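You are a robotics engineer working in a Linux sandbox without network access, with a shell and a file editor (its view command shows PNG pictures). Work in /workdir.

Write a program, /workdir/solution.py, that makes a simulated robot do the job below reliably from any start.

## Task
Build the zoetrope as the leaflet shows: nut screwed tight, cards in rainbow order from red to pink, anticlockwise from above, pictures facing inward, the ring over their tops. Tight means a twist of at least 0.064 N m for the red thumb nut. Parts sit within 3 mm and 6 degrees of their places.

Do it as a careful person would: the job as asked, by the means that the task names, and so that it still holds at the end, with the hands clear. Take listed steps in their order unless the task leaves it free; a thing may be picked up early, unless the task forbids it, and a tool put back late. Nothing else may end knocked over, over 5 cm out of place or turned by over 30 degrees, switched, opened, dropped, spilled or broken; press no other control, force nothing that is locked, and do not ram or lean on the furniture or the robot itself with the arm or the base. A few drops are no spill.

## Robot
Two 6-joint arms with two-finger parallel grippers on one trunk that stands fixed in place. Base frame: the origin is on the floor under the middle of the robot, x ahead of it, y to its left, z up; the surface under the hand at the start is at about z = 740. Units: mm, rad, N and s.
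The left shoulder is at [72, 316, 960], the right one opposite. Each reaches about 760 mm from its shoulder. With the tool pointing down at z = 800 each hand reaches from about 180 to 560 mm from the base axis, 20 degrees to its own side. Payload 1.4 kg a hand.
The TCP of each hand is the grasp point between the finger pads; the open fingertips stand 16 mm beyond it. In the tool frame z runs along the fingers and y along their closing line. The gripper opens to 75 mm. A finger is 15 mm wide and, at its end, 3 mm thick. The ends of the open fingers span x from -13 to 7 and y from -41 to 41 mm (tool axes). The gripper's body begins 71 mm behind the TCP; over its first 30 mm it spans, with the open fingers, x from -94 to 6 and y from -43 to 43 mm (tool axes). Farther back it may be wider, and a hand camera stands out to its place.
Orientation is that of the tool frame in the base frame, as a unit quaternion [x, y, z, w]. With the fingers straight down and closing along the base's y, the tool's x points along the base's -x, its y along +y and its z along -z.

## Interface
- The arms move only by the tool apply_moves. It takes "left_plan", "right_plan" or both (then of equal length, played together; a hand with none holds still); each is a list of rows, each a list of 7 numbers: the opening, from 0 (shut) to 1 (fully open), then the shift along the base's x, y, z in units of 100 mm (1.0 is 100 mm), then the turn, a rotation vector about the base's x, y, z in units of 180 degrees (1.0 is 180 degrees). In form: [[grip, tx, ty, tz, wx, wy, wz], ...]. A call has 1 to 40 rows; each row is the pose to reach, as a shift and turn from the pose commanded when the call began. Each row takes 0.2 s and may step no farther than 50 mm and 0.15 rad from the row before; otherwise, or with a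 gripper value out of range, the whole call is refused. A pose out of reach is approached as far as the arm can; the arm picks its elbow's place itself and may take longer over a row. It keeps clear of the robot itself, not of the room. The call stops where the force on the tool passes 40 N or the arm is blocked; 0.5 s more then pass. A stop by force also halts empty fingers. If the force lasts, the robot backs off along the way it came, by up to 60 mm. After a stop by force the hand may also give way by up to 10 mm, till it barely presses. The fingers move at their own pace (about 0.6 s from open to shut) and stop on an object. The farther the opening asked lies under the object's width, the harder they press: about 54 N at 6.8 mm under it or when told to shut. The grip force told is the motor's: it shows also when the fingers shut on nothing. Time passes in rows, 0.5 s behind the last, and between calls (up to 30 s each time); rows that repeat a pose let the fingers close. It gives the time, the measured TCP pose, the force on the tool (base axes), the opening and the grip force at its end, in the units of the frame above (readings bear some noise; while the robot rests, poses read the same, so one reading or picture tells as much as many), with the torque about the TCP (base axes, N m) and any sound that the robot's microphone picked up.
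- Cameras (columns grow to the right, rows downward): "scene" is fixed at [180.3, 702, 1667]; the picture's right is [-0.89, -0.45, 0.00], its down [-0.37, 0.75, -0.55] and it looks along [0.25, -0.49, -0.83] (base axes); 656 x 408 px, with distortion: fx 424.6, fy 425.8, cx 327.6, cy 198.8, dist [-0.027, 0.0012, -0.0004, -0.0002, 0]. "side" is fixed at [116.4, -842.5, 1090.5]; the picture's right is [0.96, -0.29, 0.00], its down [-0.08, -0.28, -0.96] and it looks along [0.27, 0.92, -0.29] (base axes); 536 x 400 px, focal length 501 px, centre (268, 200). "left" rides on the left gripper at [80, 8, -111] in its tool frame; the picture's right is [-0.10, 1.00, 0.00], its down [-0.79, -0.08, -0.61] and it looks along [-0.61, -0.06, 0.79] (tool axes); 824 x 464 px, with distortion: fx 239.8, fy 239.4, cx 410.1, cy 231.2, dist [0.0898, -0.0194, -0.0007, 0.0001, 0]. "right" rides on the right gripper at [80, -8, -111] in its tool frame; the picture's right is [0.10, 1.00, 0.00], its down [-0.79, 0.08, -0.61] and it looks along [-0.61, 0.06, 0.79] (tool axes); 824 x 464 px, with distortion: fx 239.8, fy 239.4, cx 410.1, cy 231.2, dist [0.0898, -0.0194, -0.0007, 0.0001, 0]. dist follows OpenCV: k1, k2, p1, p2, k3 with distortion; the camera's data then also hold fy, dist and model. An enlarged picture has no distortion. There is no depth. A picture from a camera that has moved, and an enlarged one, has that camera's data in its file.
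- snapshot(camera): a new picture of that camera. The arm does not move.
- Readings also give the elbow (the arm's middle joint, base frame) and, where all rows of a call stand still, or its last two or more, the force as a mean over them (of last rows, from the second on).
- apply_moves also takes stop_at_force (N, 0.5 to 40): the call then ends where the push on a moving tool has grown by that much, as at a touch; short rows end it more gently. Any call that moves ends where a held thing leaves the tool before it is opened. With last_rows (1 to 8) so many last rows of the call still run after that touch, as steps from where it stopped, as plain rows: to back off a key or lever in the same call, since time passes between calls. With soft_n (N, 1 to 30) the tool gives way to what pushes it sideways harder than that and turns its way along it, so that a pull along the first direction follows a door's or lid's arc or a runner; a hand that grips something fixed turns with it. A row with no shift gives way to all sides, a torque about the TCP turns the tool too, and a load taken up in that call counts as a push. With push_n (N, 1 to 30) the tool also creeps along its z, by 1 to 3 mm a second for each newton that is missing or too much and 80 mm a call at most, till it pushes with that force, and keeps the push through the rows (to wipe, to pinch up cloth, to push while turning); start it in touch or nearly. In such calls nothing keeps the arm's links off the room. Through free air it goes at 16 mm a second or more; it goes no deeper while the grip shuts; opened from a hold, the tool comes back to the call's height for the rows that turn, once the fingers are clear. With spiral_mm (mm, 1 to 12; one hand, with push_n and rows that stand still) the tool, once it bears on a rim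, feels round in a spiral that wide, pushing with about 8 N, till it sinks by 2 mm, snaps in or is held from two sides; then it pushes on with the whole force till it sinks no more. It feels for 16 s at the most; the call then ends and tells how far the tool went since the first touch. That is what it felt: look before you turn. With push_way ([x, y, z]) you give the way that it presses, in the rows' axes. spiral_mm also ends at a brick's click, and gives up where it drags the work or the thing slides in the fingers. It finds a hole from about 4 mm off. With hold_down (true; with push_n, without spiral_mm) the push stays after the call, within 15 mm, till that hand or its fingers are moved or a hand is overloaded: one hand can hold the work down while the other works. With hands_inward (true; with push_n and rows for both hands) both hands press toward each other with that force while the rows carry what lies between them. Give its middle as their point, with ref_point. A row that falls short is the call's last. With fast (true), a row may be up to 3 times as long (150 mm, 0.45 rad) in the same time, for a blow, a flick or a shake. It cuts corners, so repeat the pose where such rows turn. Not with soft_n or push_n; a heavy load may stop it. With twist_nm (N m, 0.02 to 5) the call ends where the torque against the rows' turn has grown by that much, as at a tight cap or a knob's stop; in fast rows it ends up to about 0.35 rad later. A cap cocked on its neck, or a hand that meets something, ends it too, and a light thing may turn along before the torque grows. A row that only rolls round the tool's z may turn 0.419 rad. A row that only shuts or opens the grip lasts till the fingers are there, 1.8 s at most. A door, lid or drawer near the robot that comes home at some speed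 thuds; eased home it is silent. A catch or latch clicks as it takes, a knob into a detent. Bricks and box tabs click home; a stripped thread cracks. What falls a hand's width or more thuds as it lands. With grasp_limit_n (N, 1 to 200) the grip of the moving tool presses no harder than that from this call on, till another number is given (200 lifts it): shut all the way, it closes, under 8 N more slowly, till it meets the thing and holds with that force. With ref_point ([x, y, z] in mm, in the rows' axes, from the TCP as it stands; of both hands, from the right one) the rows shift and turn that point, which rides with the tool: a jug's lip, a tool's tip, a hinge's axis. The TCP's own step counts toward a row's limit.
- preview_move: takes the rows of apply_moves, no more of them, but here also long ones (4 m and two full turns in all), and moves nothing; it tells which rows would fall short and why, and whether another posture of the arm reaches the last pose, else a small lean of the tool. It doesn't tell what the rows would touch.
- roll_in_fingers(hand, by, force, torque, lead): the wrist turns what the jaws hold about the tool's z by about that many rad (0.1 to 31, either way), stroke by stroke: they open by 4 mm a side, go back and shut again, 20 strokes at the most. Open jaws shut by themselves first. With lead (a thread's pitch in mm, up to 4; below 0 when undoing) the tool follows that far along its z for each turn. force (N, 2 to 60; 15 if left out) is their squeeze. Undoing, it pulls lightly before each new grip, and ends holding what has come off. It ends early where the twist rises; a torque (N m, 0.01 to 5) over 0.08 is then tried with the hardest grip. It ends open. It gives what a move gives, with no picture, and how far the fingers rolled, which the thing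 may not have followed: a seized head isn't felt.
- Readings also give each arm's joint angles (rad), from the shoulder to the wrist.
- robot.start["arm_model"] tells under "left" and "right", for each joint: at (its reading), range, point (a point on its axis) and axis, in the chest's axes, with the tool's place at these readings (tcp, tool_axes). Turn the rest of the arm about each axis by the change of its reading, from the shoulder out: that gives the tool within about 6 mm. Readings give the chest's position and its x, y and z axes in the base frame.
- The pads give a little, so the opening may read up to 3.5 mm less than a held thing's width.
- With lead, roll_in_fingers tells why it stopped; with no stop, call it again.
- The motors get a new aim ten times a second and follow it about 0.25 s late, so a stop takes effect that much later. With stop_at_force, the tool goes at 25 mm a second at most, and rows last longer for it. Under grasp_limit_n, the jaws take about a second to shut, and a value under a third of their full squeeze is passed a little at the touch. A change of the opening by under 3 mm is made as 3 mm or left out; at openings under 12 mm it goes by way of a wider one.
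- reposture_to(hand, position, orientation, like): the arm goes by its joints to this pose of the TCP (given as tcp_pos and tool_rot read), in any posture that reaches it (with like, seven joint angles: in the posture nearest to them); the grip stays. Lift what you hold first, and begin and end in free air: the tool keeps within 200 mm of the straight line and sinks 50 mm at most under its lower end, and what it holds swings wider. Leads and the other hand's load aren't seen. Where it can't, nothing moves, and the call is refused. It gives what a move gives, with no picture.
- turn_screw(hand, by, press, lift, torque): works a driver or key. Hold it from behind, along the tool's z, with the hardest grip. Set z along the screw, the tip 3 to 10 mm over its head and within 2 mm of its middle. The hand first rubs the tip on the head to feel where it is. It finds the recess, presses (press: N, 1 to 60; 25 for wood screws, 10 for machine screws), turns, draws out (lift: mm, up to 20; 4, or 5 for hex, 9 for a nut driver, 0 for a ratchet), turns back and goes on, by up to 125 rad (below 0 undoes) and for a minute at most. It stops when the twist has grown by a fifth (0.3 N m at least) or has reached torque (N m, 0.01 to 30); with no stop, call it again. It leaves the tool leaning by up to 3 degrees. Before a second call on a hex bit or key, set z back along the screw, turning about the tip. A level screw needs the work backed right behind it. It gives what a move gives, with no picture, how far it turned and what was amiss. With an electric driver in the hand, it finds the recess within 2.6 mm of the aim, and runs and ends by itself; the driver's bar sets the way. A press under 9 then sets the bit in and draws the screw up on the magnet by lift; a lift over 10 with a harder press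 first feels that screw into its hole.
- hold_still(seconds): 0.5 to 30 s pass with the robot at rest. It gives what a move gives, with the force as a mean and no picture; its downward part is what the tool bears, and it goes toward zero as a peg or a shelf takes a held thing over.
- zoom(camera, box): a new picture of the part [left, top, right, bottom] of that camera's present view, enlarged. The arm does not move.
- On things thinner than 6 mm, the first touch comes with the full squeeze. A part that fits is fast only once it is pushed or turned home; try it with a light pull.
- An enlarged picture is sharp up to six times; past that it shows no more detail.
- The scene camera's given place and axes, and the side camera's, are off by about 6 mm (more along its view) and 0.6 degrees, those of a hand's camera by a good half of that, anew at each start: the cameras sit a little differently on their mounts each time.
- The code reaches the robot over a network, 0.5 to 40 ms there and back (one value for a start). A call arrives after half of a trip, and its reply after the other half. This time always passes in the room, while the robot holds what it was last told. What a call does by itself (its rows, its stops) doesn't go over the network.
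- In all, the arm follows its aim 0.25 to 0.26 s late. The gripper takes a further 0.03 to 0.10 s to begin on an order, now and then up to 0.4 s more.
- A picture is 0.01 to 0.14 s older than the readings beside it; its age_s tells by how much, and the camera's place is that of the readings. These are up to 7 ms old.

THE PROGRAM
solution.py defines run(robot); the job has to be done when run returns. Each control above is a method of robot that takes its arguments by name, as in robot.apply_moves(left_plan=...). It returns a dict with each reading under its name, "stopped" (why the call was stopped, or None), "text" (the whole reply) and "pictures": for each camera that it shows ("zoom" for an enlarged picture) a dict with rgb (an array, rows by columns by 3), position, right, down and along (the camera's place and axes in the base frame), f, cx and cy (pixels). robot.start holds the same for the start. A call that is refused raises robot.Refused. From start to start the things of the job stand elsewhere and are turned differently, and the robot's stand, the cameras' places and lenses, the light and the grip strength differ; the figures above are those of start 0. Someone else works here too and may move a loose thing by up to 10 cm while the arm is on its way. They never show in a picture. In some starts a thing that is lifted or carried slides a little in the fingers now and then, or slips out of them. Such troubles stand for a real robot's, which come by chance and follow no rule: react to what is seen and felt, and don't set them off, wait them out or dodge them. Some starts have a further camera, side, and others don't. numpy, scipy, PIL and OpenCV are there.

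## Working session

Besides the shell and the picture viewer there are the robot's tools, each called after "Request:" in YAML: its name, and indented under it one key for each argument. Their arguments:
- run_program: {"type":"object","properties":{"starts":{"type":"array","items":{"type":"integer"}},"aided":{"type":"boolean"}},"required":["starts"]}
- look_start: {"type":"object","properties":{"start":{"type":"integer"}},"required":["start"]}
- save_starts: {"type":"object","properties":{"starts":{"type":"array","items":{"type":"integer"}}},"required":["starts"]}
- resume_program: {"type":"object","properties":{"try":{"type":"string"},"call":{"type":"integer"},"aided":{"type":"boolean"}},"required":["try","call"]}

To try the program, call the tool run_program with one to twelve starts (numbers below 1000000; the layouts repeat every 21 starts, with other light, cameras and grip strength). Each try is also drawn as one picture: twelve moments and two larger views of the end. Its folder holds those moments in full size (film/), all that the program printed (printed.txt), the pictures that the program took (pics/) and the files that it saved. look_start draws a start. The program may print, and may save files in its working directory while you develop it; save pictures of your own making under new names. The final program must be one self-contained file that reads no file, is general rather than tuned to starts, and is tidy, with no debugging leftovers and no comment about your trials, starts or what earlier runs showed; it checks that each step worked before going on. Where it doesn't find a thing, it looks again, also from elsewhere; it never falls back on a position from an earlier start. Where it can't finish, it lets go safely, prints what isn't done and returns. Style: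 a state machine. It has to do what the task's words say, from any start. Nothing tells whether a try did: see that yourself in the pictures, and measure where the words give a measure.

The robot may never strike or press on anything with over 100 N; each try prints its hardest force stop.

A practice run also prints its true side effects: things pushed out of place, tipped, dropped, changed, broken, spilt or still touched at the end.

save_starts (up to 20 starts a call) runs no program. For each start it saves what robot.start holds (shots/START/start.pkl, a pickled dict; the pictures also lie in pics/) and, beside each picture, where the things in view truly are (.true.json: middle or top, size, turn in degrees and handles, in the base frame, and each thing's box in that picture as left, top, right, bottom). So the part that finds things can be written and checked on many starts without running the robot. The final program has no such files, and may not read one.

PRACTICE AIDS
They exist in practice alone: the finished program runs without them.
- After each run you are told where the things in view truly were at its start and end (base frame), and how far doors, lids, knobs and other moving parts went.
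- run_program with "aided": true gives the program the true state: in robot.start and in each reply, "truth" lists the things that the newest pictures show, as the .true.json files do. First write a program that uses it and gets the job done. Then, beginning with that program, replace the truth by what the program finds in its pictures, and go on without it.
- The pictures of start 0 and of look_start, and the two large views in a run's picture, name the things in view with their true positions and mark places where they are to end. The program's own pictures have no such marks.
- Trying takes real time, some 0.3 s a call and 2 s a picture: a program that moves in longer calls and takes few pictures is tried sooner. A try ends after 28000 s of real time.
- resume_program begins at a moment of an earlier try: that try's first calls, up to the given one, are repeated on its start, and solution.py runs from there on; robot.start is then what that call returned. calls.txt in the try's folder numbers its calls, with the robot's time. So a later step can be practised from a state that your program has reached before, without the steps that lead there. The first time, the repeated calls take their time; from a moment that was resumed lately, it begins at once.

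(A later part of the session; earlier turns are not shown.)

```bash
cd /workdir && sed -n 1,330p src/60_job.py
```

```text
# ---------------------------------------------------------------- the job

STROKE = 104 * DEG
# Level offsets of further tries at a fit.
SEARCH = [(0, 0), (0, 0), (1.2, 0), (-1.2, 0), (0, 1.2), (0, -1.2), (2.2, 0), (-2.2, 0)]
TROUBLES_PER_PART = 8


class Job:
    """The state machine. Each state does one step, checks it and names the next state."""

    def __init__(self, robot):
        self.shop = Workshop([Arm(robot, "left"), Arm(robot, "right")])
        self.state, self.troubles = "survey", collections.Counter()
        self.arm, self.grasp, self.let_go, self.rack_place, self.homes = None, None, None, None, {}
        self.tight, self.centred = False, False

    def run(self):
        while self.state != "done":
            try:
                self.state = getattr(self, self.state)()
            except Trouble as trouble:
                print(f"{self.state}: {trouble}")
                self.troubles[len(self.shop.stack)] += 1
                self.state = "recover" if self.setbacks < TROUBLES_PER_PART else "give_up"

    @property
    def setbacks(self):
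        """How many steps have failed with the stack as it is now."""
        return self.troubles[len(self.shop.stack)]

    def due(self):
        """The state that the build has come to."""
        shop, count = self.shop, len(self.shop.stack)
        if not count:
            return "survey"
        if self.let_go:
            return "find_part"
        if shop.off_site() or shop.holder(shop.part("stand")):
            return "place_stand"
        if count < 5:
            return ("mount_collar", "mount_turntable", "mount_collar", "start_nut")[count - 1]
        if not self.tight:
            return "reach_nut"
        if shop.waiting_cards():
            return "take_card"
        if self.strayed_racks():
            return "return_rack"
        if shop.loose("ring"):
            return "fit_ring"
        return "finish" if self.centred else "lift_ring"

    # -- beginning, mishaps and end

    def survey(self):
        self.shop.survey((0, 7, -7, 4, -4, 10, -10, 2)[self.setbacks] * DEG)
        return "place_stand"

    def withdraw(self):
        """Notes what a hand has lost, and brings the hands out of touch."""
        for arm in self.shop.arms:
            if arm.load:
                arm.set_grip(0)
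                arm.load.move_to(arm.pose @ arm.hold)
                if not grips(arm, arm.load):
                    self.let_go, arm.load = arm.load, None
            if arm.way_out is not None:
                if not arm.load:
                    arm.set_grip(max(arm.grip, arm.opening + 12))
                arm.back_out()
                arm.way_out = None

    def recover(self):
        """Looks for what was missed, and after a second setback at everything."""
        shop = self.shop
        self.withdraw()
        if self.setbacks == 2 and shop.stack and not self.let_go:
            shop.unseen += [thing for thing in [shop.anchor] + shop.loose(*MOUNTING_TILTS) if not shop.holder(thing)]
        while shop.unseen:
            shop.find_again(shop.unseen.pop(0))
        return self.due()

    def find_part(self):
        """Looks for a part that has left the fingers: on its seat, in its rack, then on the table."""
        shop, thing = self.shop, self.let_go
        lost_at, self.arm = level(thing.pose, TABLE), shop.free_arm(shop.axis(0))
        if thing.name != "stand":
            shop.view(self.arm, self.arm.bearing(shop.axis(0)) + 4 * DEG * (-1) ** self.setbacks,
                      self.arm.distance(shop.axis(0)) - 40, 935, 5 * DEG)
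        if thing.name == "stand" or not self.take_in(thing):
            if thing.colour:
                self.find_card(thing)
            else:
                thing.move_to(lost_at)
                shop.find_again(thing)
        self.let_go = None
        return self.due()

    def find_card(self, card):
        shop = self.shop
        card.pose = self.rack_place[0].pose @ self.rack_place[1]
        grasps = shop.card_grasps(card)
        if grasps:
            shop.travel(grasps[0].arm, grasps[0].stations(card.pose)[0], grasps[0].opening)
        if not grasps or shop.standing_card(grasps[0].arm, card, *IN_RACK) is None:
            raise Trouble(f"the {card.label} stands neither in its slot nor in its rack")
        card.join(*self.rack_place)

    def check_part(self):
        if not self.take_in(self.let_go):
            raise Trouble(f"the {self.let_go.label} is not on its seat")
        self.let_go = None
        return self.due()

    def take_in(self, thing):
        """Adds a part to the stack if it is next in turn and is seen on its seat. Tells whether it was."""
        shop, count = self.shop, len(self.shop.stack)
        if thing.colour:
            return self.card_stands(thing)
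        if thing.name == "ring":
            return not shop.waiting_cards() and self.ring_lies()
        if thing.name != ("collar", "turntable", "collar", "nut")[count - 1]:
            return False
        if thing.name != "turntable":
            shop.look_at_stack(self.arm)
        seat = SPINDLE_SEATS[count - 1]
        height = self.height_on_spindle(thing, seat + 7 * (thing.name == "nut"))
        if height is None or (abs(height - seat) > 4 and thing.name != "nut"):
            return False
        thing.join(shop.part("stand"), frame((height if thing.name == "nut" else seat) * UP))
        return True

    def height_on_spindle(self, thing, guess):
        """The height over the table at which a part is seen on the spindle, or None."""
        thing.pose, slack = upright(*self.shop.axis(guess)), 0.3 + thing.kind.outer / 40
        fit = Fit(self.shop.close_up(self.arm, thing), thing.pose, thing.kind.outlines,
                  (slack, slack, 6, 0.002, 0.002, 1e-4), 5, 0.006)
        return guess + fit.step[2] if fit.share > 0.35 else None

    def give_up(self):
        print(f"Not done: the step '{self.due()}' and those after it.")
        for action in (self.withdraw, self.shop.set_aside, self.clear_hands):
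            try:
                action()
            except Trouble as trouble:
                print(f"give_up: {trouble}")
        return "done"

    def clear_hands(self):
        for arm in self.shop.arms:
            self.shop.park(arm)

    def finish(self):
        self.clear_hands()
        print("The zoetrope is built.")
        return "done"

    # -- stand, collars and turntable

    def place_stand(self):
        """Carries the stand to a site that both hands reach."""
        shop, stand = self.shop, self.shop.part("stand")
        shop.set_aside(stand)
        if not shop.holder(stand):
            shop.choose_site()
            for thing in shop.loose(*MOUNTING_TILTS):
                for _ in range(3):
                    if apart(thing.place, shop.site) < thing.kind.outer + stand.kind.outer + 16:
                        shop.bring(thing)
            if not shop.off_site():
                return self.due()
            grasp = shop.reaching(shop.takings(stand, stand.resting), shop.site, 20, shop.obstacles(shop.stack))
            if not grasp:
                raise Trouble("no hand can carry the stand")
            shop.pick(grasp)
        shop.put(shop.holder(stand), shop.site)
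        if shop.off_site():
            raise Trouble("the stand is not at its site")
        return self.due()

    def mount_collar(self):
        return self.slide_on(self.shop.loose("collar")[0])

    def mount_turntable(self):
        """Parts that the turntable would hinder the hands from taking are moved before it goes on."""
        shop, turntable = self.shop, self.shop.part("turntable")
        if not shop.holder(turntable):
            shop.set_aside()
            for thing in shop.loose("collar", "nut", "ring"):
                if apart(thing.place, shop.axis(0)) < thing.kind.outer + 170:
                    shop.prepare(thing)
        return self.slide_on(turntable)

    def approach(self, thing, seat, height):
        """Fetches a part and brings it over the spindle, turned so that the hand can take it down. Returns that turn."""
        shop = self.shop
        self.arm = arm = shop.fetch(thing)
        pose = shop.setting(arm, thing, arm.hold, shop.axis(seat), height - seat, shop.obstacles(shop.stack))
        if pose is None:
            shop.set_aside()
            raise Trouble(f"the {thing.label} does not reach its seat as it is held")
        shop.travel(arm, raised(pose, height - seat) @ inverse(arm.hold))
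        return heading(pose[:3, 0])

    def hover(self, yaw, height, offset):
        """Centres the load over the spindle at a height, by looks at both."""
        shop, arm = self.shop, self.arm
        hiding = arm.load.name == "turntable"
        if hiding:
            self.look_past_load(yaw)
        for _ in range(5):
            shop.look_at_load(arm)
            (shop.peek if hiding else shop.confirm)(arm, shop.anchor)
            pose = upright(*(shop.axis(height) + (*offset, 0)), yaw)
            miss = difference(arm.pose @ arm.hold, pose)
            if math.hypot(*miss[:2]) < 0.5 and abs(miss[2]) < 2:
                break
            arm.settle(pose @ inverse(arm.hold), 0.5)
        arm.way_out = raised(arm.aimed, 5)

    def look_past_load(self, yaw):
        """Takes the load aside for a look at the stand, and back over it."""
        shop, arm = self.shop, self.arm
        aside = min((raised(arm.aimed, 8) @ frame((0, side, 0)) for side in (-110, 110)),
                    key=lambda pose: arm.distance(pose[:3, 3]))
        shop.travel(arm, arm.tool(arm.within_reach(aside, arm.aim)))
        shop.look_at_load(arm)
        shop.look_at_stack(arm)
        shop.travel(arm, upright(*shop.axis(SPINDLE_TIP + 13), yaw) @ inverse(arm.hold))

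    def slide_on(self, thing):
        """Puts a collar or the turntable on the spindle and lets it down to its seat."""
        seat = SPINDLE_SEATS[len(self.shop.stack) - 1]
        yaw = self.approach(thing, seat, SPINDLE_TIP + 13)
        for offset in SEARCH:
            self.hover(yaw, SPINDLE_TIP + 5, offset)
            if self.let_down(seat + 3):
                return self.leave_load()
            self.arm.back_out(6.0)
        raise Trouble(f"the {thing.label} does not go onto the spindle")

    def let_down(self, height):
        """Lowers the load along the spindle in growing steps. Tells whether nothing held it up."""
        arm, free = self.arm, self.arm.held_up
        for step in (12, 6, 12, 25, 25, 25):
            rest = (arm.pose @ arm.hold)[2, 3] - self.shop.axis(height)[2]
            if rest > 1.5:
                arm.move_by(-min(step, rest) * UP, 4.0 if step < 20 else 8.0)
            if arm.held_up - free > 4.5:
                return rest - min(step, rest) + arm.held_up - free < 5
        return True

    def leave_load(self):
        self.let_go = self.arm.load
        self.shop.release(self.arm)
        return "check_part"

    # -- the nut

    def start_nut(self):
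        """Presses the nut on the spindle's tip and turns it, until a light pull shows that the thread has taken."""
        shop, nut = self.shop, self.shop.part("nut")
        self.arm = arm = shop.fetch(nut)
        yaw = arm.bearing(shop.axis(0)) - heading(-inverse(arm.hold)[:3, 0])
        shop.travel(arm, upright(*shop.axis(SPINDLE_TIP + 14), yaw + 60 * DEG) @ inverse(arm.hold))
        for offset in SEARCH:
            self.hover(yaw + 60 * DEG, SPINDLE_TIP + 3, offset)
            free = arm.held_up
            arm.move_by((shop.axis(SPINDLE_TIP - 7) - (arm.pose @ arm.hold)[:3, 3])[2] * UP, 2.5)
            arm.swivel(upright(*(arm.aimed @ arm.hold)[:3, 3], yaw), arm.hold, 60 * DEG, -STROKE, 0.11)
            arm.move_by(12 * UP, 3.0)
            if self.thread_holds(free):
                arm.move_by(-9 * UP, 3.0)
                arm.load = None
                nut.join(shop.part("stand"), frame((SPINDLE_TIP - 4) * UP))
                shop.look_at_stack(arm)
                return "tighten_nut"
        raise Trouble("the nut does not take the thread")

    def thread_holds(self, free):
        """Whether the nut has stayed on the spindle as the hand rose, or has drawn the hand down."""
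        shop, arm = self.shop, self.arm
        with contextlib.suppress(Trouble):
            shop.look_at_load(arm)
            shop.look_at_stack(arm)
        seen = carry(inverse(shop.part("stand").pose), (arm.pose @ arm.hold)[:3, 3])
        return seen[2] < SPINDLE_TIP + 0.5 or arm.held_up - free < -4

    def nut_height(self):
        shop, nut = self.shop, self.shop.part("nut")
        shop.look_at_stack(self.arm)
        height = self.height_on_spindle(nut, nut.place[2] - shop.axis(0)[2])
        if height is None:
            raise Trouble("the nut is not seen on the spindle")
        nut.join(shop.part("stand"), frame(height * UP))
        return height

    def reach_nut(self):
        """Brings the open fingers round the nut on the spindle."""
        shop, nut = self.shop, self.shop.part("nut")
        self.arm = arm = shop.nearest_arms(nut.place)[0]
        shop.travel(arm, backed(pinch(nut.place + nut.kind.floor * UP, arm.bearing(nut.place), 0), nut), span(nut))
        self.nut_height()
        arm.way_out = arm.aimed
        arm.steer(pinch(nut.place + nut.kind.floor * UP, arm.bearing(nut.place), 0))
        return "tighten_nut"

    def stroke(self, angle):
        """Takes a new grip on the nut and turns it clockwise. Tells how much of the angle the twist cut off."""
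        arm, nut = self.arm, self.shop.part("nut")
        axis, hold = upright(*nut.place, arm.bearing(nut.place)), inverse(pinch(nut.kind.floor * UP, 0, 0))

        def roll(pose):
            return wrap(heading(-pose[:3, 0]) - arm.bearing(nut.place))

        arm.way_out = backed(arm.pose, nut)
        arm.set_grip(nut.kind.width + 10)
        arm.swivel(axis, hold, roll(arm.aimed), STROKE, 0.4, fast=True)
        arm.way_out = backed(arm.pose, nut)
        arm.set_grip(0, grasp_limit_n=15)
        self.shop.check_width(arm, nut)
        twist = {"twist_nm": 0.15} if angle > STROKE else {}
        stopped = arm.swivel(raised(axis, -3.5), hold, STROKE, STROKE - angle, 0.12, **twist)
        rest = roll(arm.pose) - (STROKE - angle)
        arm.way_out = backed(arm.pose, nut)
        arm.set_grip(nut.kind.width + 10)
        return rest if stopped else 0.0

    def tighten_nut(self):
        """Screws the nut down until, twice running, it resists or turns the whole stand, and then a little farther.
```

```bash
cd /workdir && sed -n 330,600p src/60_job.py
```

```text
        """Screws the nut down until, twice running, it resists or turns the whole stand, and then a little farther.

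        Either sign takes twice the twist that the task asks for.
        """
        turntable, signs = self.shop.part("turntable"), 0
        for _ in range(24):
            yaw = heading(turntable.pose[:3, 0])
            rest = self.stroke(2 * STROKE)
            seated = self.nut_height() < NUT_SEAT + 1.5
            followed = abs(wrap(yaw - heading(turntable.pose[:3, 0]), 45 * DEG)) > 4 * DEG
            signs = signs + 1 if seated and (followed or rest > (STROKE if signs else 0)) else 0
            if signs == 2:
                self.stroke(30 * DEG)
                self.tight = True
                self.shop.part("nut").join(self.shop.part("stand"), frame(NUT_SEAT * UP))
                self.arm.back_out()
                self.shop.look_at_stack(self.arm)
                return "take_card"
        raise Trouble("the nut does not come tight")

    # -- the cards

    def take_card(self):
        shop, cards = self.shop, self.shop.waiting_cards()
        if shop.holder(cards[0]):
            return "regrip_card" if self.grasp.slipped or self.setbacks > 1 else "insert_card"
        choices = [shop.card_grasps(card) for card in cards]
        if not all(choices):
            return "haul_rack"
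        if len(cards) == len(RAINBOW):
            shop.first_slot = 0
            shop.first_slot = max(range(8), key=lambda index: shop.served_in_a_row(choices, index * math.pi / 4))
        self.grasp = shop.serving(choices[0])
        if not self.grasp:
            return "spin_turntable"
        rack = cards[0].group[0]
        self.rack_place = rack, inverse(rack.pose) @ cards[0].pose
        shop.pick(self.grasp)
        return "insert_card"

    def regrip_card(self):
        arm = self.grasp.arm
        self.shop.regrip(self.grasp, self.shop.room_for_load(arm, arm.hold, self.grasp.hold))
        return "insert_card"

    def insert_card(self):
        """Brings the held card over its slot from outside and enters it."""
        shop, card = self.shop, self.shop.waiting_cards()[0]
        self.arm = arm = shop.holder(card)
        for offset in (0, 0, 0.6, -0.6, 1.2, -1.2):
            shop.travel(arm, card_tool(shop.mouth(card), arm.hold, 2.5, -25, 20, CARD_DIP))
            self.look_at_card()
            arm.way_out = card_tool(shop.mouth(card), arm.hold, 2.5, 0, 12, CARD_DIP)
            arm.steer(arm.way_out, 6.0)
            if (self.aim_card(card, offset) and self.enter_slot(card)) or not self.lift_card():
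                return "seat_card"
        raise Trouble(f"the {card.label} does not go into its slot")

    def look_at_card(self):
        """Measures the held card and the slots."""
        self.shop.look_at_load(self.arm)
        if self.grasp.slipped:
            raise Trouble(f"the {self.grasp.thing.label} has slid in the fingers")
        self.shop.look_at_stack(self.arm)

    def card_corners(self, card):
        """The lower corners of the held card in its slot's frame, that on the camera's side first."""
        near = math.copysign(CARD_SIZE[0] / 2, self.arm.hold[0, 0])
        return carry(inverse(self.shop.mouth(card)) @ self.arm.pose @ self.arm.hold, [(near, 0, 0), (-near, 0, 0)])

    def aim_card(self, card, offset):
        """Brings the card's lowest corner just over the slot, until a new look agrees. Tells whether it hangs free."""
        shop, arm = self.shop, self.arm
        for _ in range(6):
            arm.steer(card_tool(shop.mouth(card), arm.hold, 2.5, offset, 3.5, CARD_DIP))
            if arm.held_up > 2.8:
                return False
            self.look_at_card()
            x, y, z = self.card_corners(card)[0]
            if abs(y - offset) < 0.35 and abs(CARD_SIZE[0] / 2 - abs(x) - 2.5) < 1.2 and abs(z - 3.5) < 1.5:
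                break
        return True

    def enter_slot(self, card):
        """Dips the corner in, runs it against the slot's end, which gives way, and stands the card up there.

        Tells whether both corners are in.
        """
        shop, arm, turntable = self.shop, self.arm, self.shop.part("turntable")
        way = math.copysign(DEG, arm.hold[0, 0])
        arm.move_by(-(self.card_corners(card)[0, 2] + 3.5) * UP, 2.0)
        steps = [(1.2, 0, -3.5, 8), (0, 0, -3.5, 8), (0, 1, -3.5, 8), (0, 1.5, -5, 6.3), (0, 2, -6.8, 4.5),
                 (0, 2.3, -8.4, 2.5), (0, 2.5, -10, 0.5)]
        arm.play(arm.following(card_tool(shop.mouth(card, spin * way), arm.hold, along, 0, height, dip * DEG)
                               for along, spin, height, dip in steps for _ in range(2)))
        turntable.move_to(turntable.pose @ upright(0, 0, 0, 2 * way))
        shop.look_at_stack(arm)
        corners = self.card_corners(card)
        return corners[:, 2].max() < -4.7 and abs(corners[0, 1]) < 2

    def lift_card(self):
        """Lifts the card off its slot. Tells whether it came free: a stack that rises with it is set down again."""
        arm, down = self.arm, self.arm.aimed
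        arm.way_out = raised(down, 24)
        arm.back_out(5.0)
        if self.shop.look(arm, self.shop.anchor):
            return True
        arm.move(down, 3.0)
        self.shop.look_at_stack(arm)
        return False

    def seat_card(self):
        """Pushes the entered card to the bottom, with a new grip if it binds, and lets it go in any case."""
        arm, card = self.arm, self.arm.load
        with contextlib.suppress(Trouble):
            for _ in range(3):
                arm.move(card_tool(self.shop.mouth(card), arm.hold, 0, 0, -SLOT_DEPTH - 5, 0), 3.0)
                down = self.card_corners(card)[:, 2].max() < 4.5 - SLOT_DEPTH
                arm.move_by(4 * UP)
                if down:
                    break
                arm.set_grip(8)
                arm.set_grip(0)
        return self.leave_load()

    def card_stands(self, card):
        """Adds a card to the stack if it is seen at the bottom of its slot. Tells whether it was."""
        shop = self.shop
        shop.look_at_stack(self.arm)
        seat = shop.slot_of(card) @ frame(-SLOT_DEPTH * UP)
        card.pose = shop.part("turntable").pose @ seat
        seen = shop.standing_card(self.arm, card, *IN_SLOT)
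        if seen is None or seen[2, 3] - card.place[2] > 3.5:
            return False
        card.join(shop.part("turntable"), seat)
        return True

    def spin_turntable(self):
        """Turns the turntable by a standing card so that the next slots come within reach."""
        shop, turntable = self.shop, self.shop.part("turntable")
        choices, spins = [shop.card_grasps(card) for card in shop.waiting_cards()[:4]], np.arange(-180, 181, 15) * DEG
        counts = [shop.served_in_a_row(choices, spin) for spin in spins]
        ranks = sorted(((min(counts[max(0, i - 1):i + 2]) + counts[i], -abs(spin), spin)
                        for i, spin in enumerate(spins) if counts[i]), reverse=True)
        handles = [grasp for card in shop.stack if card.colour for grasp in shop.card_grasps(card)]
        for share, (_, _, spin), grasp in itertools.product((1, 0.5), ranks, handles):
            in_tool = grasp.hold @ inverse(grasp.thing.pose) @ turntable.pose
            arc = [turntable.pose @ upright(0, 0, 0, angle) @ inverse(in_tool) for angle in np.linspace(0, share * spin, 8)]
            if shop.workable(grasp.arm, arc + [backed(arc[-1], grasp.thing)], 14, shop.obstacles(shop.stack)):
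                self.spin_by(grasp, share * spin)
                return "take_card"
        raise Trouble("no card can turn the turntable")

    def spin_by(self, grasp, spin):
        shop, arm, card, turntable = self.shop, grasp.arm, grasp.thing, self.shop.part("turntable")
        shop.close_on(grasp, 20)
        axis, arm.way_out = level(turntable.pose), None
        try:
            arm.swivel(axis, inverse(arm.aimed) @ axis, 0, spin, 0.07)
        finally:
            done = heading((arm.pose @ grasp.hold)[:3, 0]) - heading(card.pose[:3, 0])
            turntable.move_to(turntable.pose @ upright(0, 0, 0, done))
            arm.way_out = backed(arm.pose, card)
        arm.set_grip(span(card) - 4)
        arm.back_out()
        shop.look_at_stack(arm)

    # -- racks that are too far

    def haul_rack(self):
        shop = self.shop
        rack = next(card.group[0] for card in shop.waiting_cards() if not shop.card_grasps(card))
        if not shop.draw_rack(rack, self.homes.setdefault(rack, rack.pose)):
            shop.make_room(rack)
        elif not all(map(shop.card_grasps, rack.group[1:])):
            raise Trouble("the rack is still too far")
        return "take_card"

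    def strayed_racks(self):
        """The racks that are far from their places, and that a push across their length brings nearer."""
        return [rack for rack, home in self.homes.items() if apart(rack.place, home[:3, 3]) > RACK_LEEWAY
                and abs(carry(inverse(rack.pose), home[:3, 3])[1]) > 10]

    def return_rack(self):
        """Pushes an emptied rack back to where it stood."""
        shop, rack = self.shop, self.strayed_racks()[0]
        arm, home = shop.nearest_arms(rack.place)[0], self.homes[rack][:3, 3]
        tilt = shop.push_tilt(arm, rack.pose, home, shop.obstacles([rack]))
        if tilt is None:
            raise Trouble("the rack cannot be pushed back")
        shop.push(arm, rack, home, tilt)
        if rack in self.strayed_racks():
            raise Trouble("the rack is not back in its place")
        return self.due()

    # -- the ring

    def fit_ring(self):
        """Lowers the ring until it rests with the cards' tops in its groove, and shifts it until it is centred."""
        yaw, arm = self.approach(self.shop.part("ring"), RING_SEAT, CARD_TOP + 18), self.arm
        for offset in 2 * np.array(SEARCH):
            self.hover(yaw, CARD_TOP + 5, offset)
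            self.touch_down()
            miss = self.ring_miss()
            if self.ring_is_down(miss):
                break
            arm.back_out(6.0)
        else:
            raise Trouble("the ring does not go over the cards")
        for _ in range(5):
            if miss is None or math.hypot(*miss[:2]) < 0.9:
                break
            rested = shifted(arm.aimed, -miss * (1, 1, 0))
            arm.move(raised(rested, 7), 3.0)
            arm.move(rested, 2.0)
            miss = self.ring_miss()
        return self.leave_load()

    def touch_down(self):
        """Lowers the load until something holds it up, and leaves a light push on it."""
        arm = self.arm
        for step in (10, *[3] * 7):
            arm.move_by(-step * UP, 2.5)
            if arm.held_up > 4:
                return arm.move_by((arm.held_up - 2.5) * UP, 2.0)
        raise Trouble(f"nothing bears the {arm.load.label}")

    def ring_miss(self):
        """How far the resting ring is from its seat, or None. The nut's depth is taken from the ring's, which is better seen."""
        shop, ring, nut = self.shop, self.shop.part("ring"), self.shop.part("nut")
        shop.look_at_stack(self.arm)
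        picture = shop.close_up(self.arm, ring)
        fit = Fit(picture, ring.pose, ring_outlines, (4, 4, 4, 0.03, 0.03, 1e-4), 4)
        if fit.share < WELL_SEEN:
            return None
        ring.pose, height = fit.pose, fit.pose[2, 3] - shop.axis(RING_SEAT)[2]
        middle = Fit(picture.screened_by(shop.things, nut), raised(nut.pose, height), nut_outlines,
                     (5, 5, 1e-3, 1e-3, 1e-3, 1e-4), 5)
        return np.r_[ring.place[:2] - middle.pose[:2, 3], height]

    def ring_is_down(self, miss):
        return miss is not None and miss[2] < 4 and lean(self.shop.part("ring").pose) < 3 * DEG

    def ring_lies(self):
        """Adds the ring to the stack if it is seen on the cards, and notes whether it is centred. Tells whether it was seen."""
        ring, stand = self.shop.part("ring"), self.shop.part("stand")
        ring.pose = upright(*self.shop.axis(RING_SEAT))
        miss = self.ring_miss()
        if miss is not None:
            leeway = 1.8 + 0.2 * self.troubles[len(stand.group) + 1]
            self.centred = self.ring_is_down(miss) and math.hypot(*miss[:2]) < leeway
            ring.join(stand, inverse(stand.pose) @ ring.pose)
        return miss is not None

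    def lift_ring(self):
        """Takes the ring off again, as it does not lie evenly."""
        shop, ring = self.shop, self.shop.part("ring")
        self.troubles[len(shop.stack)] += 1
        grasp = next(shop.distinct_grasps(shop.nearest_arms(ring.place), ring, level(ring.pose), MOUNTING_TILTS["ring"],
                                          shop.obstacles(shop.stack)), None)
        if grasp is None or self.setbacks >= TROUBLES_PER_PART:
            raise Trouble("the ring does not lie evenly on the cards")
        shop.pick(grasp)
        return "fit_ring"


def run(robot):
    Job(robot).run()
```

```bash
cd /workdir && cat src/50_bench.py; cat src/00_head.py
```

```text
# ---------------------------------------------------------------- moving and looking among the things

# Views of the survey: bearing from the arm's base toward its own side, radius, height, tilt, roll.
SURVEY = {
    "left": [(28, 360, 1000, 5, 0), (12, 450, 930, 0, -90), (0, 450, 950, 10, 0), (0, 330, 1000, 0, 0),
             (-30, 400, 925, 0, 85), (-28, 450, 950, 10, 20), (-38, 330, 990, 0, 0), (-48, 430, 930, 0, -40),
             (-22, 440, 925, 0, -80)],
    "right": [(5, 330, 1000, 0, 0), (-5, 440, 925, 0, 85), (-12, 450, 950, 10, 0), (-32, 330, 990, 0, 0),
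              (-42, 470, 950, 15, -10), (-48, 430, 930, 0, -40), (-22, 440, 925, 0, -80)],
}
WELL_SEEN = 0.5
# How loosely a card stands across its plane and within it (see fit_card).
IN_RACK, IN_SLOT = ((4, 0.04, 0.025), (3, 1.2, 0.008)), ((0.5, 0.03, 0.01), (0.5, 4, 0.005))
IN_FINGERS, ON_TABLE = ((0.4, 0.01, 0.003), (1.8, 3.5, 0.035)), ((0.4, 0.01, 0.003), (10, 1.5, 0.01))
# At this height over the table, a hand or its load clears whatever may have been put in its way.
CRUISING_HEIGHT = SPINDLE_TIP + 10


class Bench:
    """The things on the table, ways for the hands among them, and looks at them."""

    def __init__(self, arms):
        self.arms, self.things, self.unseen, self.room = arms, [], [], None
        self.rim_to_slots = np.zeros(3)

    def named(self, name):
        return [thing for thing in self.things if thing.name == name]

    def nearest_arms(self, point):
        return sorted(self.arms, key=lambda arm: arm.distance(point))

    def holder(self, thing):
        return next((arm for arm in self.arms if arm.load in thing.group), None)

    def obstacles(self, skip=()):
        return np.vstack([np.zeros((1, 3))] + [thing.surface for thing in self.things
                                               if thing not in skip and not self.holder(thing)])

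    def places(self, room, every=5):
        """Places on the table, every so many cells, that have this much of it all round them."""
        return GRID[::every, ::every][self.room[::every, ::every] > room] - 8 * UP

    # -- ways

    @staticmethod
    def gap(solids, pose, obstacles):
        """Least distance of solids that ride on a pose from the obstacles."""
        near = carry(inverse(pose), obstacles[np.linalg.norm(obstacles - pose[:3, 3], axis=1) < 280])
        return min(solid.distance(near).min(initial=100.0) for solid in solids)

    @staticmethod
    def headroom(solids, pose):
        return min(carry(pose, solid.corners)[:, 2].min() for solid in solids) - TABLE

    def travel(self, arm, goal, grip=None):
        """Takes the hand and its load to a pose by the lowest way that is clear. The grip changes on the way down."""
        end = arm.solve(goal)
        if end is None:
            raise Trouble(f"the {arm.name} arm cannot reach its next pose")
        self.park(self.arms[1 - self.arms.index(arm)])
        grip, obstacles = arm.grip if grip is None else grip, self.obstacles()
        load = [Hull(carry(arm.hold, solid.corners)) for solid in arm.load.kind.solids] if arm.load else []
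        before = hand_solids(round(arm.opening)) + load
        after = before if arm.load else hand_solids(round(grip))

        def room(solids, pose):
            return min(self.gap(solids, pose, obstacles), self.headroom(solids, pose) - 12)

        def slack(stations):
            poses, across = [arm.tool(joints) for joints in arm.through(stations, 14)], len(arm.through(stations[:2], 14))
            return min((room(before if row < across else after, pose)
                        - min(18, *(gap + 0.15 * apart(pose[:3, 3], at) for at, gap in ends))
                        for row, pose in enumerate(poses)), default=0)

        ends, ways = [(pose[:3, 3], room(solids, pose) - 2) for solids, pose in ((before, arm.aimed), (after, goal))], []
        far = apart(arm.aimed[:3, 3], goal[:3, 3]) > 60
        heights = [pose[2, 3] + far * max(0, CRUISING_HEIGHT - self.headroom(before, pose)) for pose in (arm.aimed, goal)]
        for lift in (0, 25, 50, 80, 110, 140, 180, 220):
            stations = [arm.above(joints, max(height, min(heights) + lift))
                        for joints, height in zip((arm.aim, end), heights)] + [end]
            ways.append((slack(stations), stations))
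            if ways[-1][0] >= 0:
                break
        least, stations = max(ways, key=lambda way: way[0])
        if least < -8:
            raise Trouble(f"the {arm.name} hand has no clear way")
        arm.parked, arm.way_out, low = False, None, far and self.headroom(after, goal) < 60
        if low or grip != arm.grip:
            arm.go_through(stations[:2])
            stations = stations[2:]
        if low:
            self.glance(arm, goal[:3, 3])
        arm.go_through(stations, grip)

    def park(self, arm):
        if not arm.parked:
            arm.go_through([arm.above(arm.aim, 990), arm.within_reach(arm.polar(arm.side * 45 * DEG, 300, 990))])
            arm.parked, arm.way_out = True, None

    def view(self, arm, bearing, radius, z, tilt=0.0, roll=0.0):
        """A picture from high up, with the arm well short of its full stretch."""
        pose = arm.polar(bearing, np.clip(radius, 230, 470), z, tilt, roll)
        self.travel(arm, arm.tool(arm.within_reach(pose)), FULL_OPENING)
        return arm.snapshot()

    # -- the survey

    def survey(self, aside):
        """Calibrates the arms and finds the table and all things on it, with the views turned by an angle."""
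        pictures = []
        for arm in self.arms:
            for bearing, radius, z, tilt, roll in SURVEY[arm.name]:
                pictures.append(self.view(arm, arm.side * bearing * DEG + aside, radius, z, tilt * DEG,
                                          arm.side * roll * DEG))
                if len(pictures) % 3 == 1 and not arm.camera_shift.any():
                    calibrate_fingers(arm, arm.close_up(carry(arm.pose, box_corners((-20, 8), (-62, 62), (-45, 28)))))
        for picture in pictures:
            picture.locate()
        self.things = calibrate(self.arms, pictures)
        missing = [name for name, count in {**ROUND_PARTS, "rack": 2}.items() if len(self.named(name)) < count]
        if missing:
            raise Trouble("not found: " + ", ".join(missing))
        room = table_room(pictures, self.things)
        for rack in self.named("rack"):
            arm = self.nearest_arms(rack.place)[0]
            pictures.append(self.view(arm, arm.bearing(rack.place) + aside, arm.distance(rack.place) - 70, 930, 12 * DEG))
            for along in RACK_SLOTS:
                self.things.append(Thing("card", np.eye(4)))
                self.things[-1].join(rack, frame((along, 0, RACK_FLOOR)))
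        name_cards(self.named("card"), pictures, self.things)
        self.room = room

    # -- looks

    def close_up(self, arm, thing, border=14.0):
        """An enlarged picture of a thing, without what the others hide."""
        if arm.load:
            arm.load.move_to(arm.pose @ arm.hold)
        middle = thing.surface.mean(0)
        spokes = thing.surface - middle
        spokes *= 1 + border / np.linalg.norm(spokes, axis=1, keepdims=True)
        return arm.close_up(middle + spokes).screened_by(self.things, thing)

    def look(self, arm, thing, reach=8.0, least=0.38):
        """Corrects the pose of a thing, and of all that it stands with. Tells whether it was there.

        The farther it is from where it was expected, the more of its outline has to be met.
        """
        picture = self.close_up(arm, thing, reach + 6)
        depth = 0.8 if thing.name in ("rack", "nut") else 2.0
        spread = (reach, reach, depth, 0.005, 0.005, 0.03 if thing.name == "rack" else 1e-4)
        fit = Fit(picture, thing.resting, thing.kind.outlines, spread, reach)
        if thing.name == "turntable" and len(thing.group) > 1 and fit.share > 0.3:
            fit = self.fit_slots(picture, thing, fit)
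        there = fit.share > least + min(0.12, 0.03 * apart(fit.pose[:3, 3], thing.place))
        if there:
            thing.move_to(fit.pose)
        return there

    def peek(self, arm, thing):
        """Corrects the pose of a thing that is mostly hidden by the load, by what shows of it."""
        fit = Fit(self.close_up(arm, thing), thing.pose, thing.kind.outlines, (2, 2, 0.3, 1e-3, 1e-3, 1e-4), 4)
        if fit.share > WELL_SEEN:
            thing.move_to(fit.pose)
        elif fit.shown > 8:
            self.confirm(arm, thing)

    def fit_slots(self, picture, turntable, rim):
        """Refines the fit of the mounted turntable on its empty slots, or by what they told when last seen."""
        cards = [thing for thing in turntable.group if thing.colour]
        empty = [index for index in range(8)
                 if all(apart(carry(turntable.pose @ slot_pose(index), UP), card.place) > 20 for card in cards)]

        def brightness(yaw):
            middles = np.vstack([carry(slot_pose(index), np.outer(range(-22, 23, 4), (1, 0, 0))) for index in empty])
            colours, shown = picture.colours(carry(rim.pose @ upright(0, 0, 0, yaw), middles))
            return colours[shown].mean() if shown.sum() > 2 else np.inf

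        for widest in ((5, 22) if cards else (22,)) if empty else ():
            guess = rim.pose @ upright(0, 0, 0, min(np.linspace(-widest, widest, 45) * DEG, key=brightness))
            slots = Fit(picture, guess, slot_outlines(empty), (1.5, 1.5, 1.5, 0.008, 0.008, 0.03), 2)
            if slots.share > WELL_SEEN:
                self.rim_to_slots = slots.pose[:3, 3] - rim.pose[:3, 3]
                return slots
        rim.pose = shifted(rim.pose, self.rim_to_slots)
        return rim

    def standing_card(self, arm, card, across, within):
        """The pose in which a card is seen to stand, leaning either way in its slot, or None."""
        guesses = [level(card.pose) @ tipped(7 * UP, tip) for tip in (0, RACK_PLAY, -RACK_PLAY)]
        fit = fit_card(self.close_up(arm, card), card, guesses, across, within, 7 * UP)
        return fit.pose if fit.share > WELL_SEEN else None

    def look_at_load(self, arm, looseness=IN_FINGERS):
        """Measures how the load sits in the fingers. A card can only have slid and turned between them."""
        thing, picture = arm.load, self.close_up(arm, arm.load, 10.0)
        pivot = (thing.kind.floor + 6) * UP
        if thing.colour:
            plane = np.array([(1, 0, 1), (0, 1, 0), (1, 0, 1)])
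            pinched = picture.tool @ frame(arm.hold[:3, 3] * plane[0], nearest_rotation(arm.hold[:3, :3] * plane))
            fit = fit_card(picture, thing, [pinched], *looseness, pivot)
        else:
            fit = Fit(picture, picture.tool @ arm.hold, thing.kind.outlines, (3, 3, 3, 0.02, 0.05, 1e-4), 5, 0.005,
                      pivot=pivot)
        if fit.share < WELL_SEEN:
            raise Trouble(f"the {thing.label} does not sit well in the fingers")
        arm.hold = inverse(picture.tool) @ fit.pose

    # -- things that are not where they were

    def glance(self, arm, place):
        """Makes sure that no part has come to lie near a place unseen."""
        chart = Chart(arm.snapshot())
        for name in ROUND_PARTS:
            loose = [thing for thing in self.named(name) if thing is thing.group[0] and not self.holder(thing)]
            for spot, _ in chart.find(KINDS[name], 0.55) if loose else ():
                if apart(spot, place) < 220 and all(apart(spot, thing.place) > 18 + thing.kind.outer / 5
                                                    for thing in self.named(name)):
                    thing = min(loose, key=lambda thing: apart(thing.place, spot))
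                    before = thing.place
                    if self.found_at(arm, thing, upright(*spot[:2])) and apart(before, thing.place) > 10:
                        raise Trouble(f"the {thing.label} has been moved")

    def found_at(self, arm, thing, pose):
        before = thing.pose
        thing.move_to(pose)
        if self.look(arm, thing, 12.0, WELL_SEEN):
            return True
        thing.move_to(before)
        return False

    def find_in(self, picture, thing):
        """Seeks a thing in a wide picture. Tells whether it was found."""
        height, yaw = thing.resting[2, 3], heading(thing.pose[:3, 0])
        chart = Chart(picture, height - TABLE)
        if thing.name == "rack":
            guesses = [upright(*rack.place, yaw + wrap(heading(rack.pose[:3, 0]) - yaw, math.pi))
                       for rack in find_racks([chart], self.named("stand")[0])]
        else:
            guesses = [upright(*place[:2], height, yaw)
                       for place, _ in chart.find(thing.kind, 0.2) + chart.find(thing.kind, 0.3, False)]
        twins = [other for other in self.named(thing.name) if other is not thing]
        return any(self.found_at(picture.arm, thing, guess)
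                   for guess in [thing.resting] + sorted(guesses, key=lambda pose: apart(pose[:3, 3], thing.place))
                   if all(apart(guess[:3, 3], twin.place) > 20 or twin in thing.group for twin in twins))

    def free_arm(self, point):
        return next(arm for arm in self.nearest_arms(point) if not arm.load)

    def find_again(self, thing):
        """Looks for a thing from ever other places."""
        arm = self.free_arm(thing.place)
        for bearing, short, z in ((0, 90, 960), (14, 140, 980), (-14, 140, 980), (0, 0, 960), (35, 90, 980),
                                  (-35, 90, 980)):
            radius = arm.distance(thing.place) - short
            if self.find_in(self.view(arm, arm.bearing(thing.place) + bearing * DEG, radius, z, 12 * DEG), thing):
                return
        raise Trouble(f"the {thing.label} is not to be seen")

    def confirm(self, arm, thing):
        """Looks at a thing. If it is not there, it is noted as unseen and the step is given up."""
        if not self.look(arm, thing):
            self.unseen.append(thing)
            raise Trouble(f"the {thing.label} is not where it was")

    def sight(self, arm, thing):
        """Confirms a thing, or a card and what it stands in. Returns the pose in which it is seen."""
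        self.confirm(arm, next(base for base in thing.group if base.name in ("rack", "turntable")) if thing.colour else thing)
        pose = self.standing_card(arm, thing, *IN_RACK) if thing.colour else thing.pose
        if pose is None:
            raise Trouble(f"the {thing.label} is not in its slot")
        return pose
"""Builds the zoetrope of the leaflet with two soft arms and their hand cameras.

The program surveys the table, calibrates both arms on what it sees, and then runs a
state machine through the leaflet's steps. Every pick and every fit is aimed by a
close look and checked afterwards. Units are mm, rad and N, in the base frame.
"""
import collections
import contextlib
import functools
import itertools
import math

import cv2
import numpy as np
from scipy.optimize import linear_sum_assignment
from scipy.spatial import ConvexHull

DEG = math.pi / 180
TABLE = 740.0
UP = np.array([0.0, 0.0, 1.0])


class Trouble(Exception):
    """A step did not work out."""


# ---------------------------------------------------------------- rigid motions

def turn(vector):
    """Rotation matrix of a rotation vector."""
    return cv2.Rodrigues(np.array(vector, float))[0]


def turn_vector(matrix):
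    """Rotation vector of a rotation matrix."""
    axis = np.array([matrix[2, 1] - matrix[1, 2], matrix[0, 2] - matrix[2, 0],
                     matrix[1, 0] - matrix[0, 1]]) / 2
    sine, cosine = np.linalg.norm(axis), (np.trace(matrix) - 1) / 2
    if sine < 1e-4 and cosine < 0:
        return cv2.Rodrigues(np.array(matrix))[0].ravel()
    return axis * (math.atan2(sine, cosine) / sine) if sine > 1e-12 else axis


def frame(position=(0, 0, 0), rotation=None):
    """4 x 4 pose from a position and a rotation matrix."""
    pose = np.eye(4)
    pose[:3, 3] = position
    if rotation is not None:
        pose[:3, :3] = rotation
    return pose


def upright(x, y, z=TABLE, yaw=0.0):
    return frame((x, y, z), turn((0, 0, yaw)))


def inverse(pose):
    return np.linalg.inv(pose)


def carry(pose, points):
    """Points given in a frame, as seen from outside it."""
    return np.asarray(points, float) @ pose[:3, :3].T + pose[:3, 3]


def shifted(pose, shift):
    return frame(shift) @ pose


def raised(pose, height):
    return shifted(pose, height * UP)


def tipped(point, angle):
    """A turn about the line along x through a point."""
    return frame(point, turn((angle, 0, 0))) @ frame(-np.asarray(point))


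def nudge(step):
    """Pose of a small motion given as shift and rotation vector."""
    return frame(step[:3], turn(step[3:6]))


def into_frame(pose):
    """Matrix that turns a small motion of a frame into one of a frame at `pose` within it."""
    rotation, skew = pose[:3, :3].T, np.cross(np.eye(3), pose[:3, 3])
    return np.block([[rotation, -rotation @ skew], [np.zeros((3, 3)), rotation]])


def difference(start, end):
    """Shift and rotation vector from one pose to another, in the outer axes."""
    return np.r_[end[:3, 3] - start[:3, 3], turn_vector(end[:3, :3] @ start[:3, :3].T)]


def blend(start, end, share):
    step = difference(start, end) * share
    return frame(start[:3, 3] + step[:3], turn(step[3:]) @ start[:3, :3])


def heading(vector):
    return math.atan2(vector[1], vector[0])


def wrap(angle, period=2 * math.pi):
    return (angle + period / 2) % period - period / 2


def apart(a, b):
    """Level distance between two points."""
    return math.hypot(a[0] - b[0], a[1] - b[1])


def lean(pose):
    """Angle between a frame's z and the vertical."""
    return math.acos(min(1.0, pose[2, 2]))


def level(pose, z=None):
    """The upright pose nearest to another."""
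    return upright(*pose[:2, 3], pose[2, 3] if z is None else z, heading(pose[:3, 0]))


def tool_axes(facing, tilt=0.0, roll=0.0):
    """Fingers down with the camera looking along `facing`, tips tilted that way, then rolled."""
    return turn((0, 0, facing)) @ turn((0, -tilt, 0)) @ turn((0, 0, roll)) @ np.diag([-1.0, 1, -1])
```

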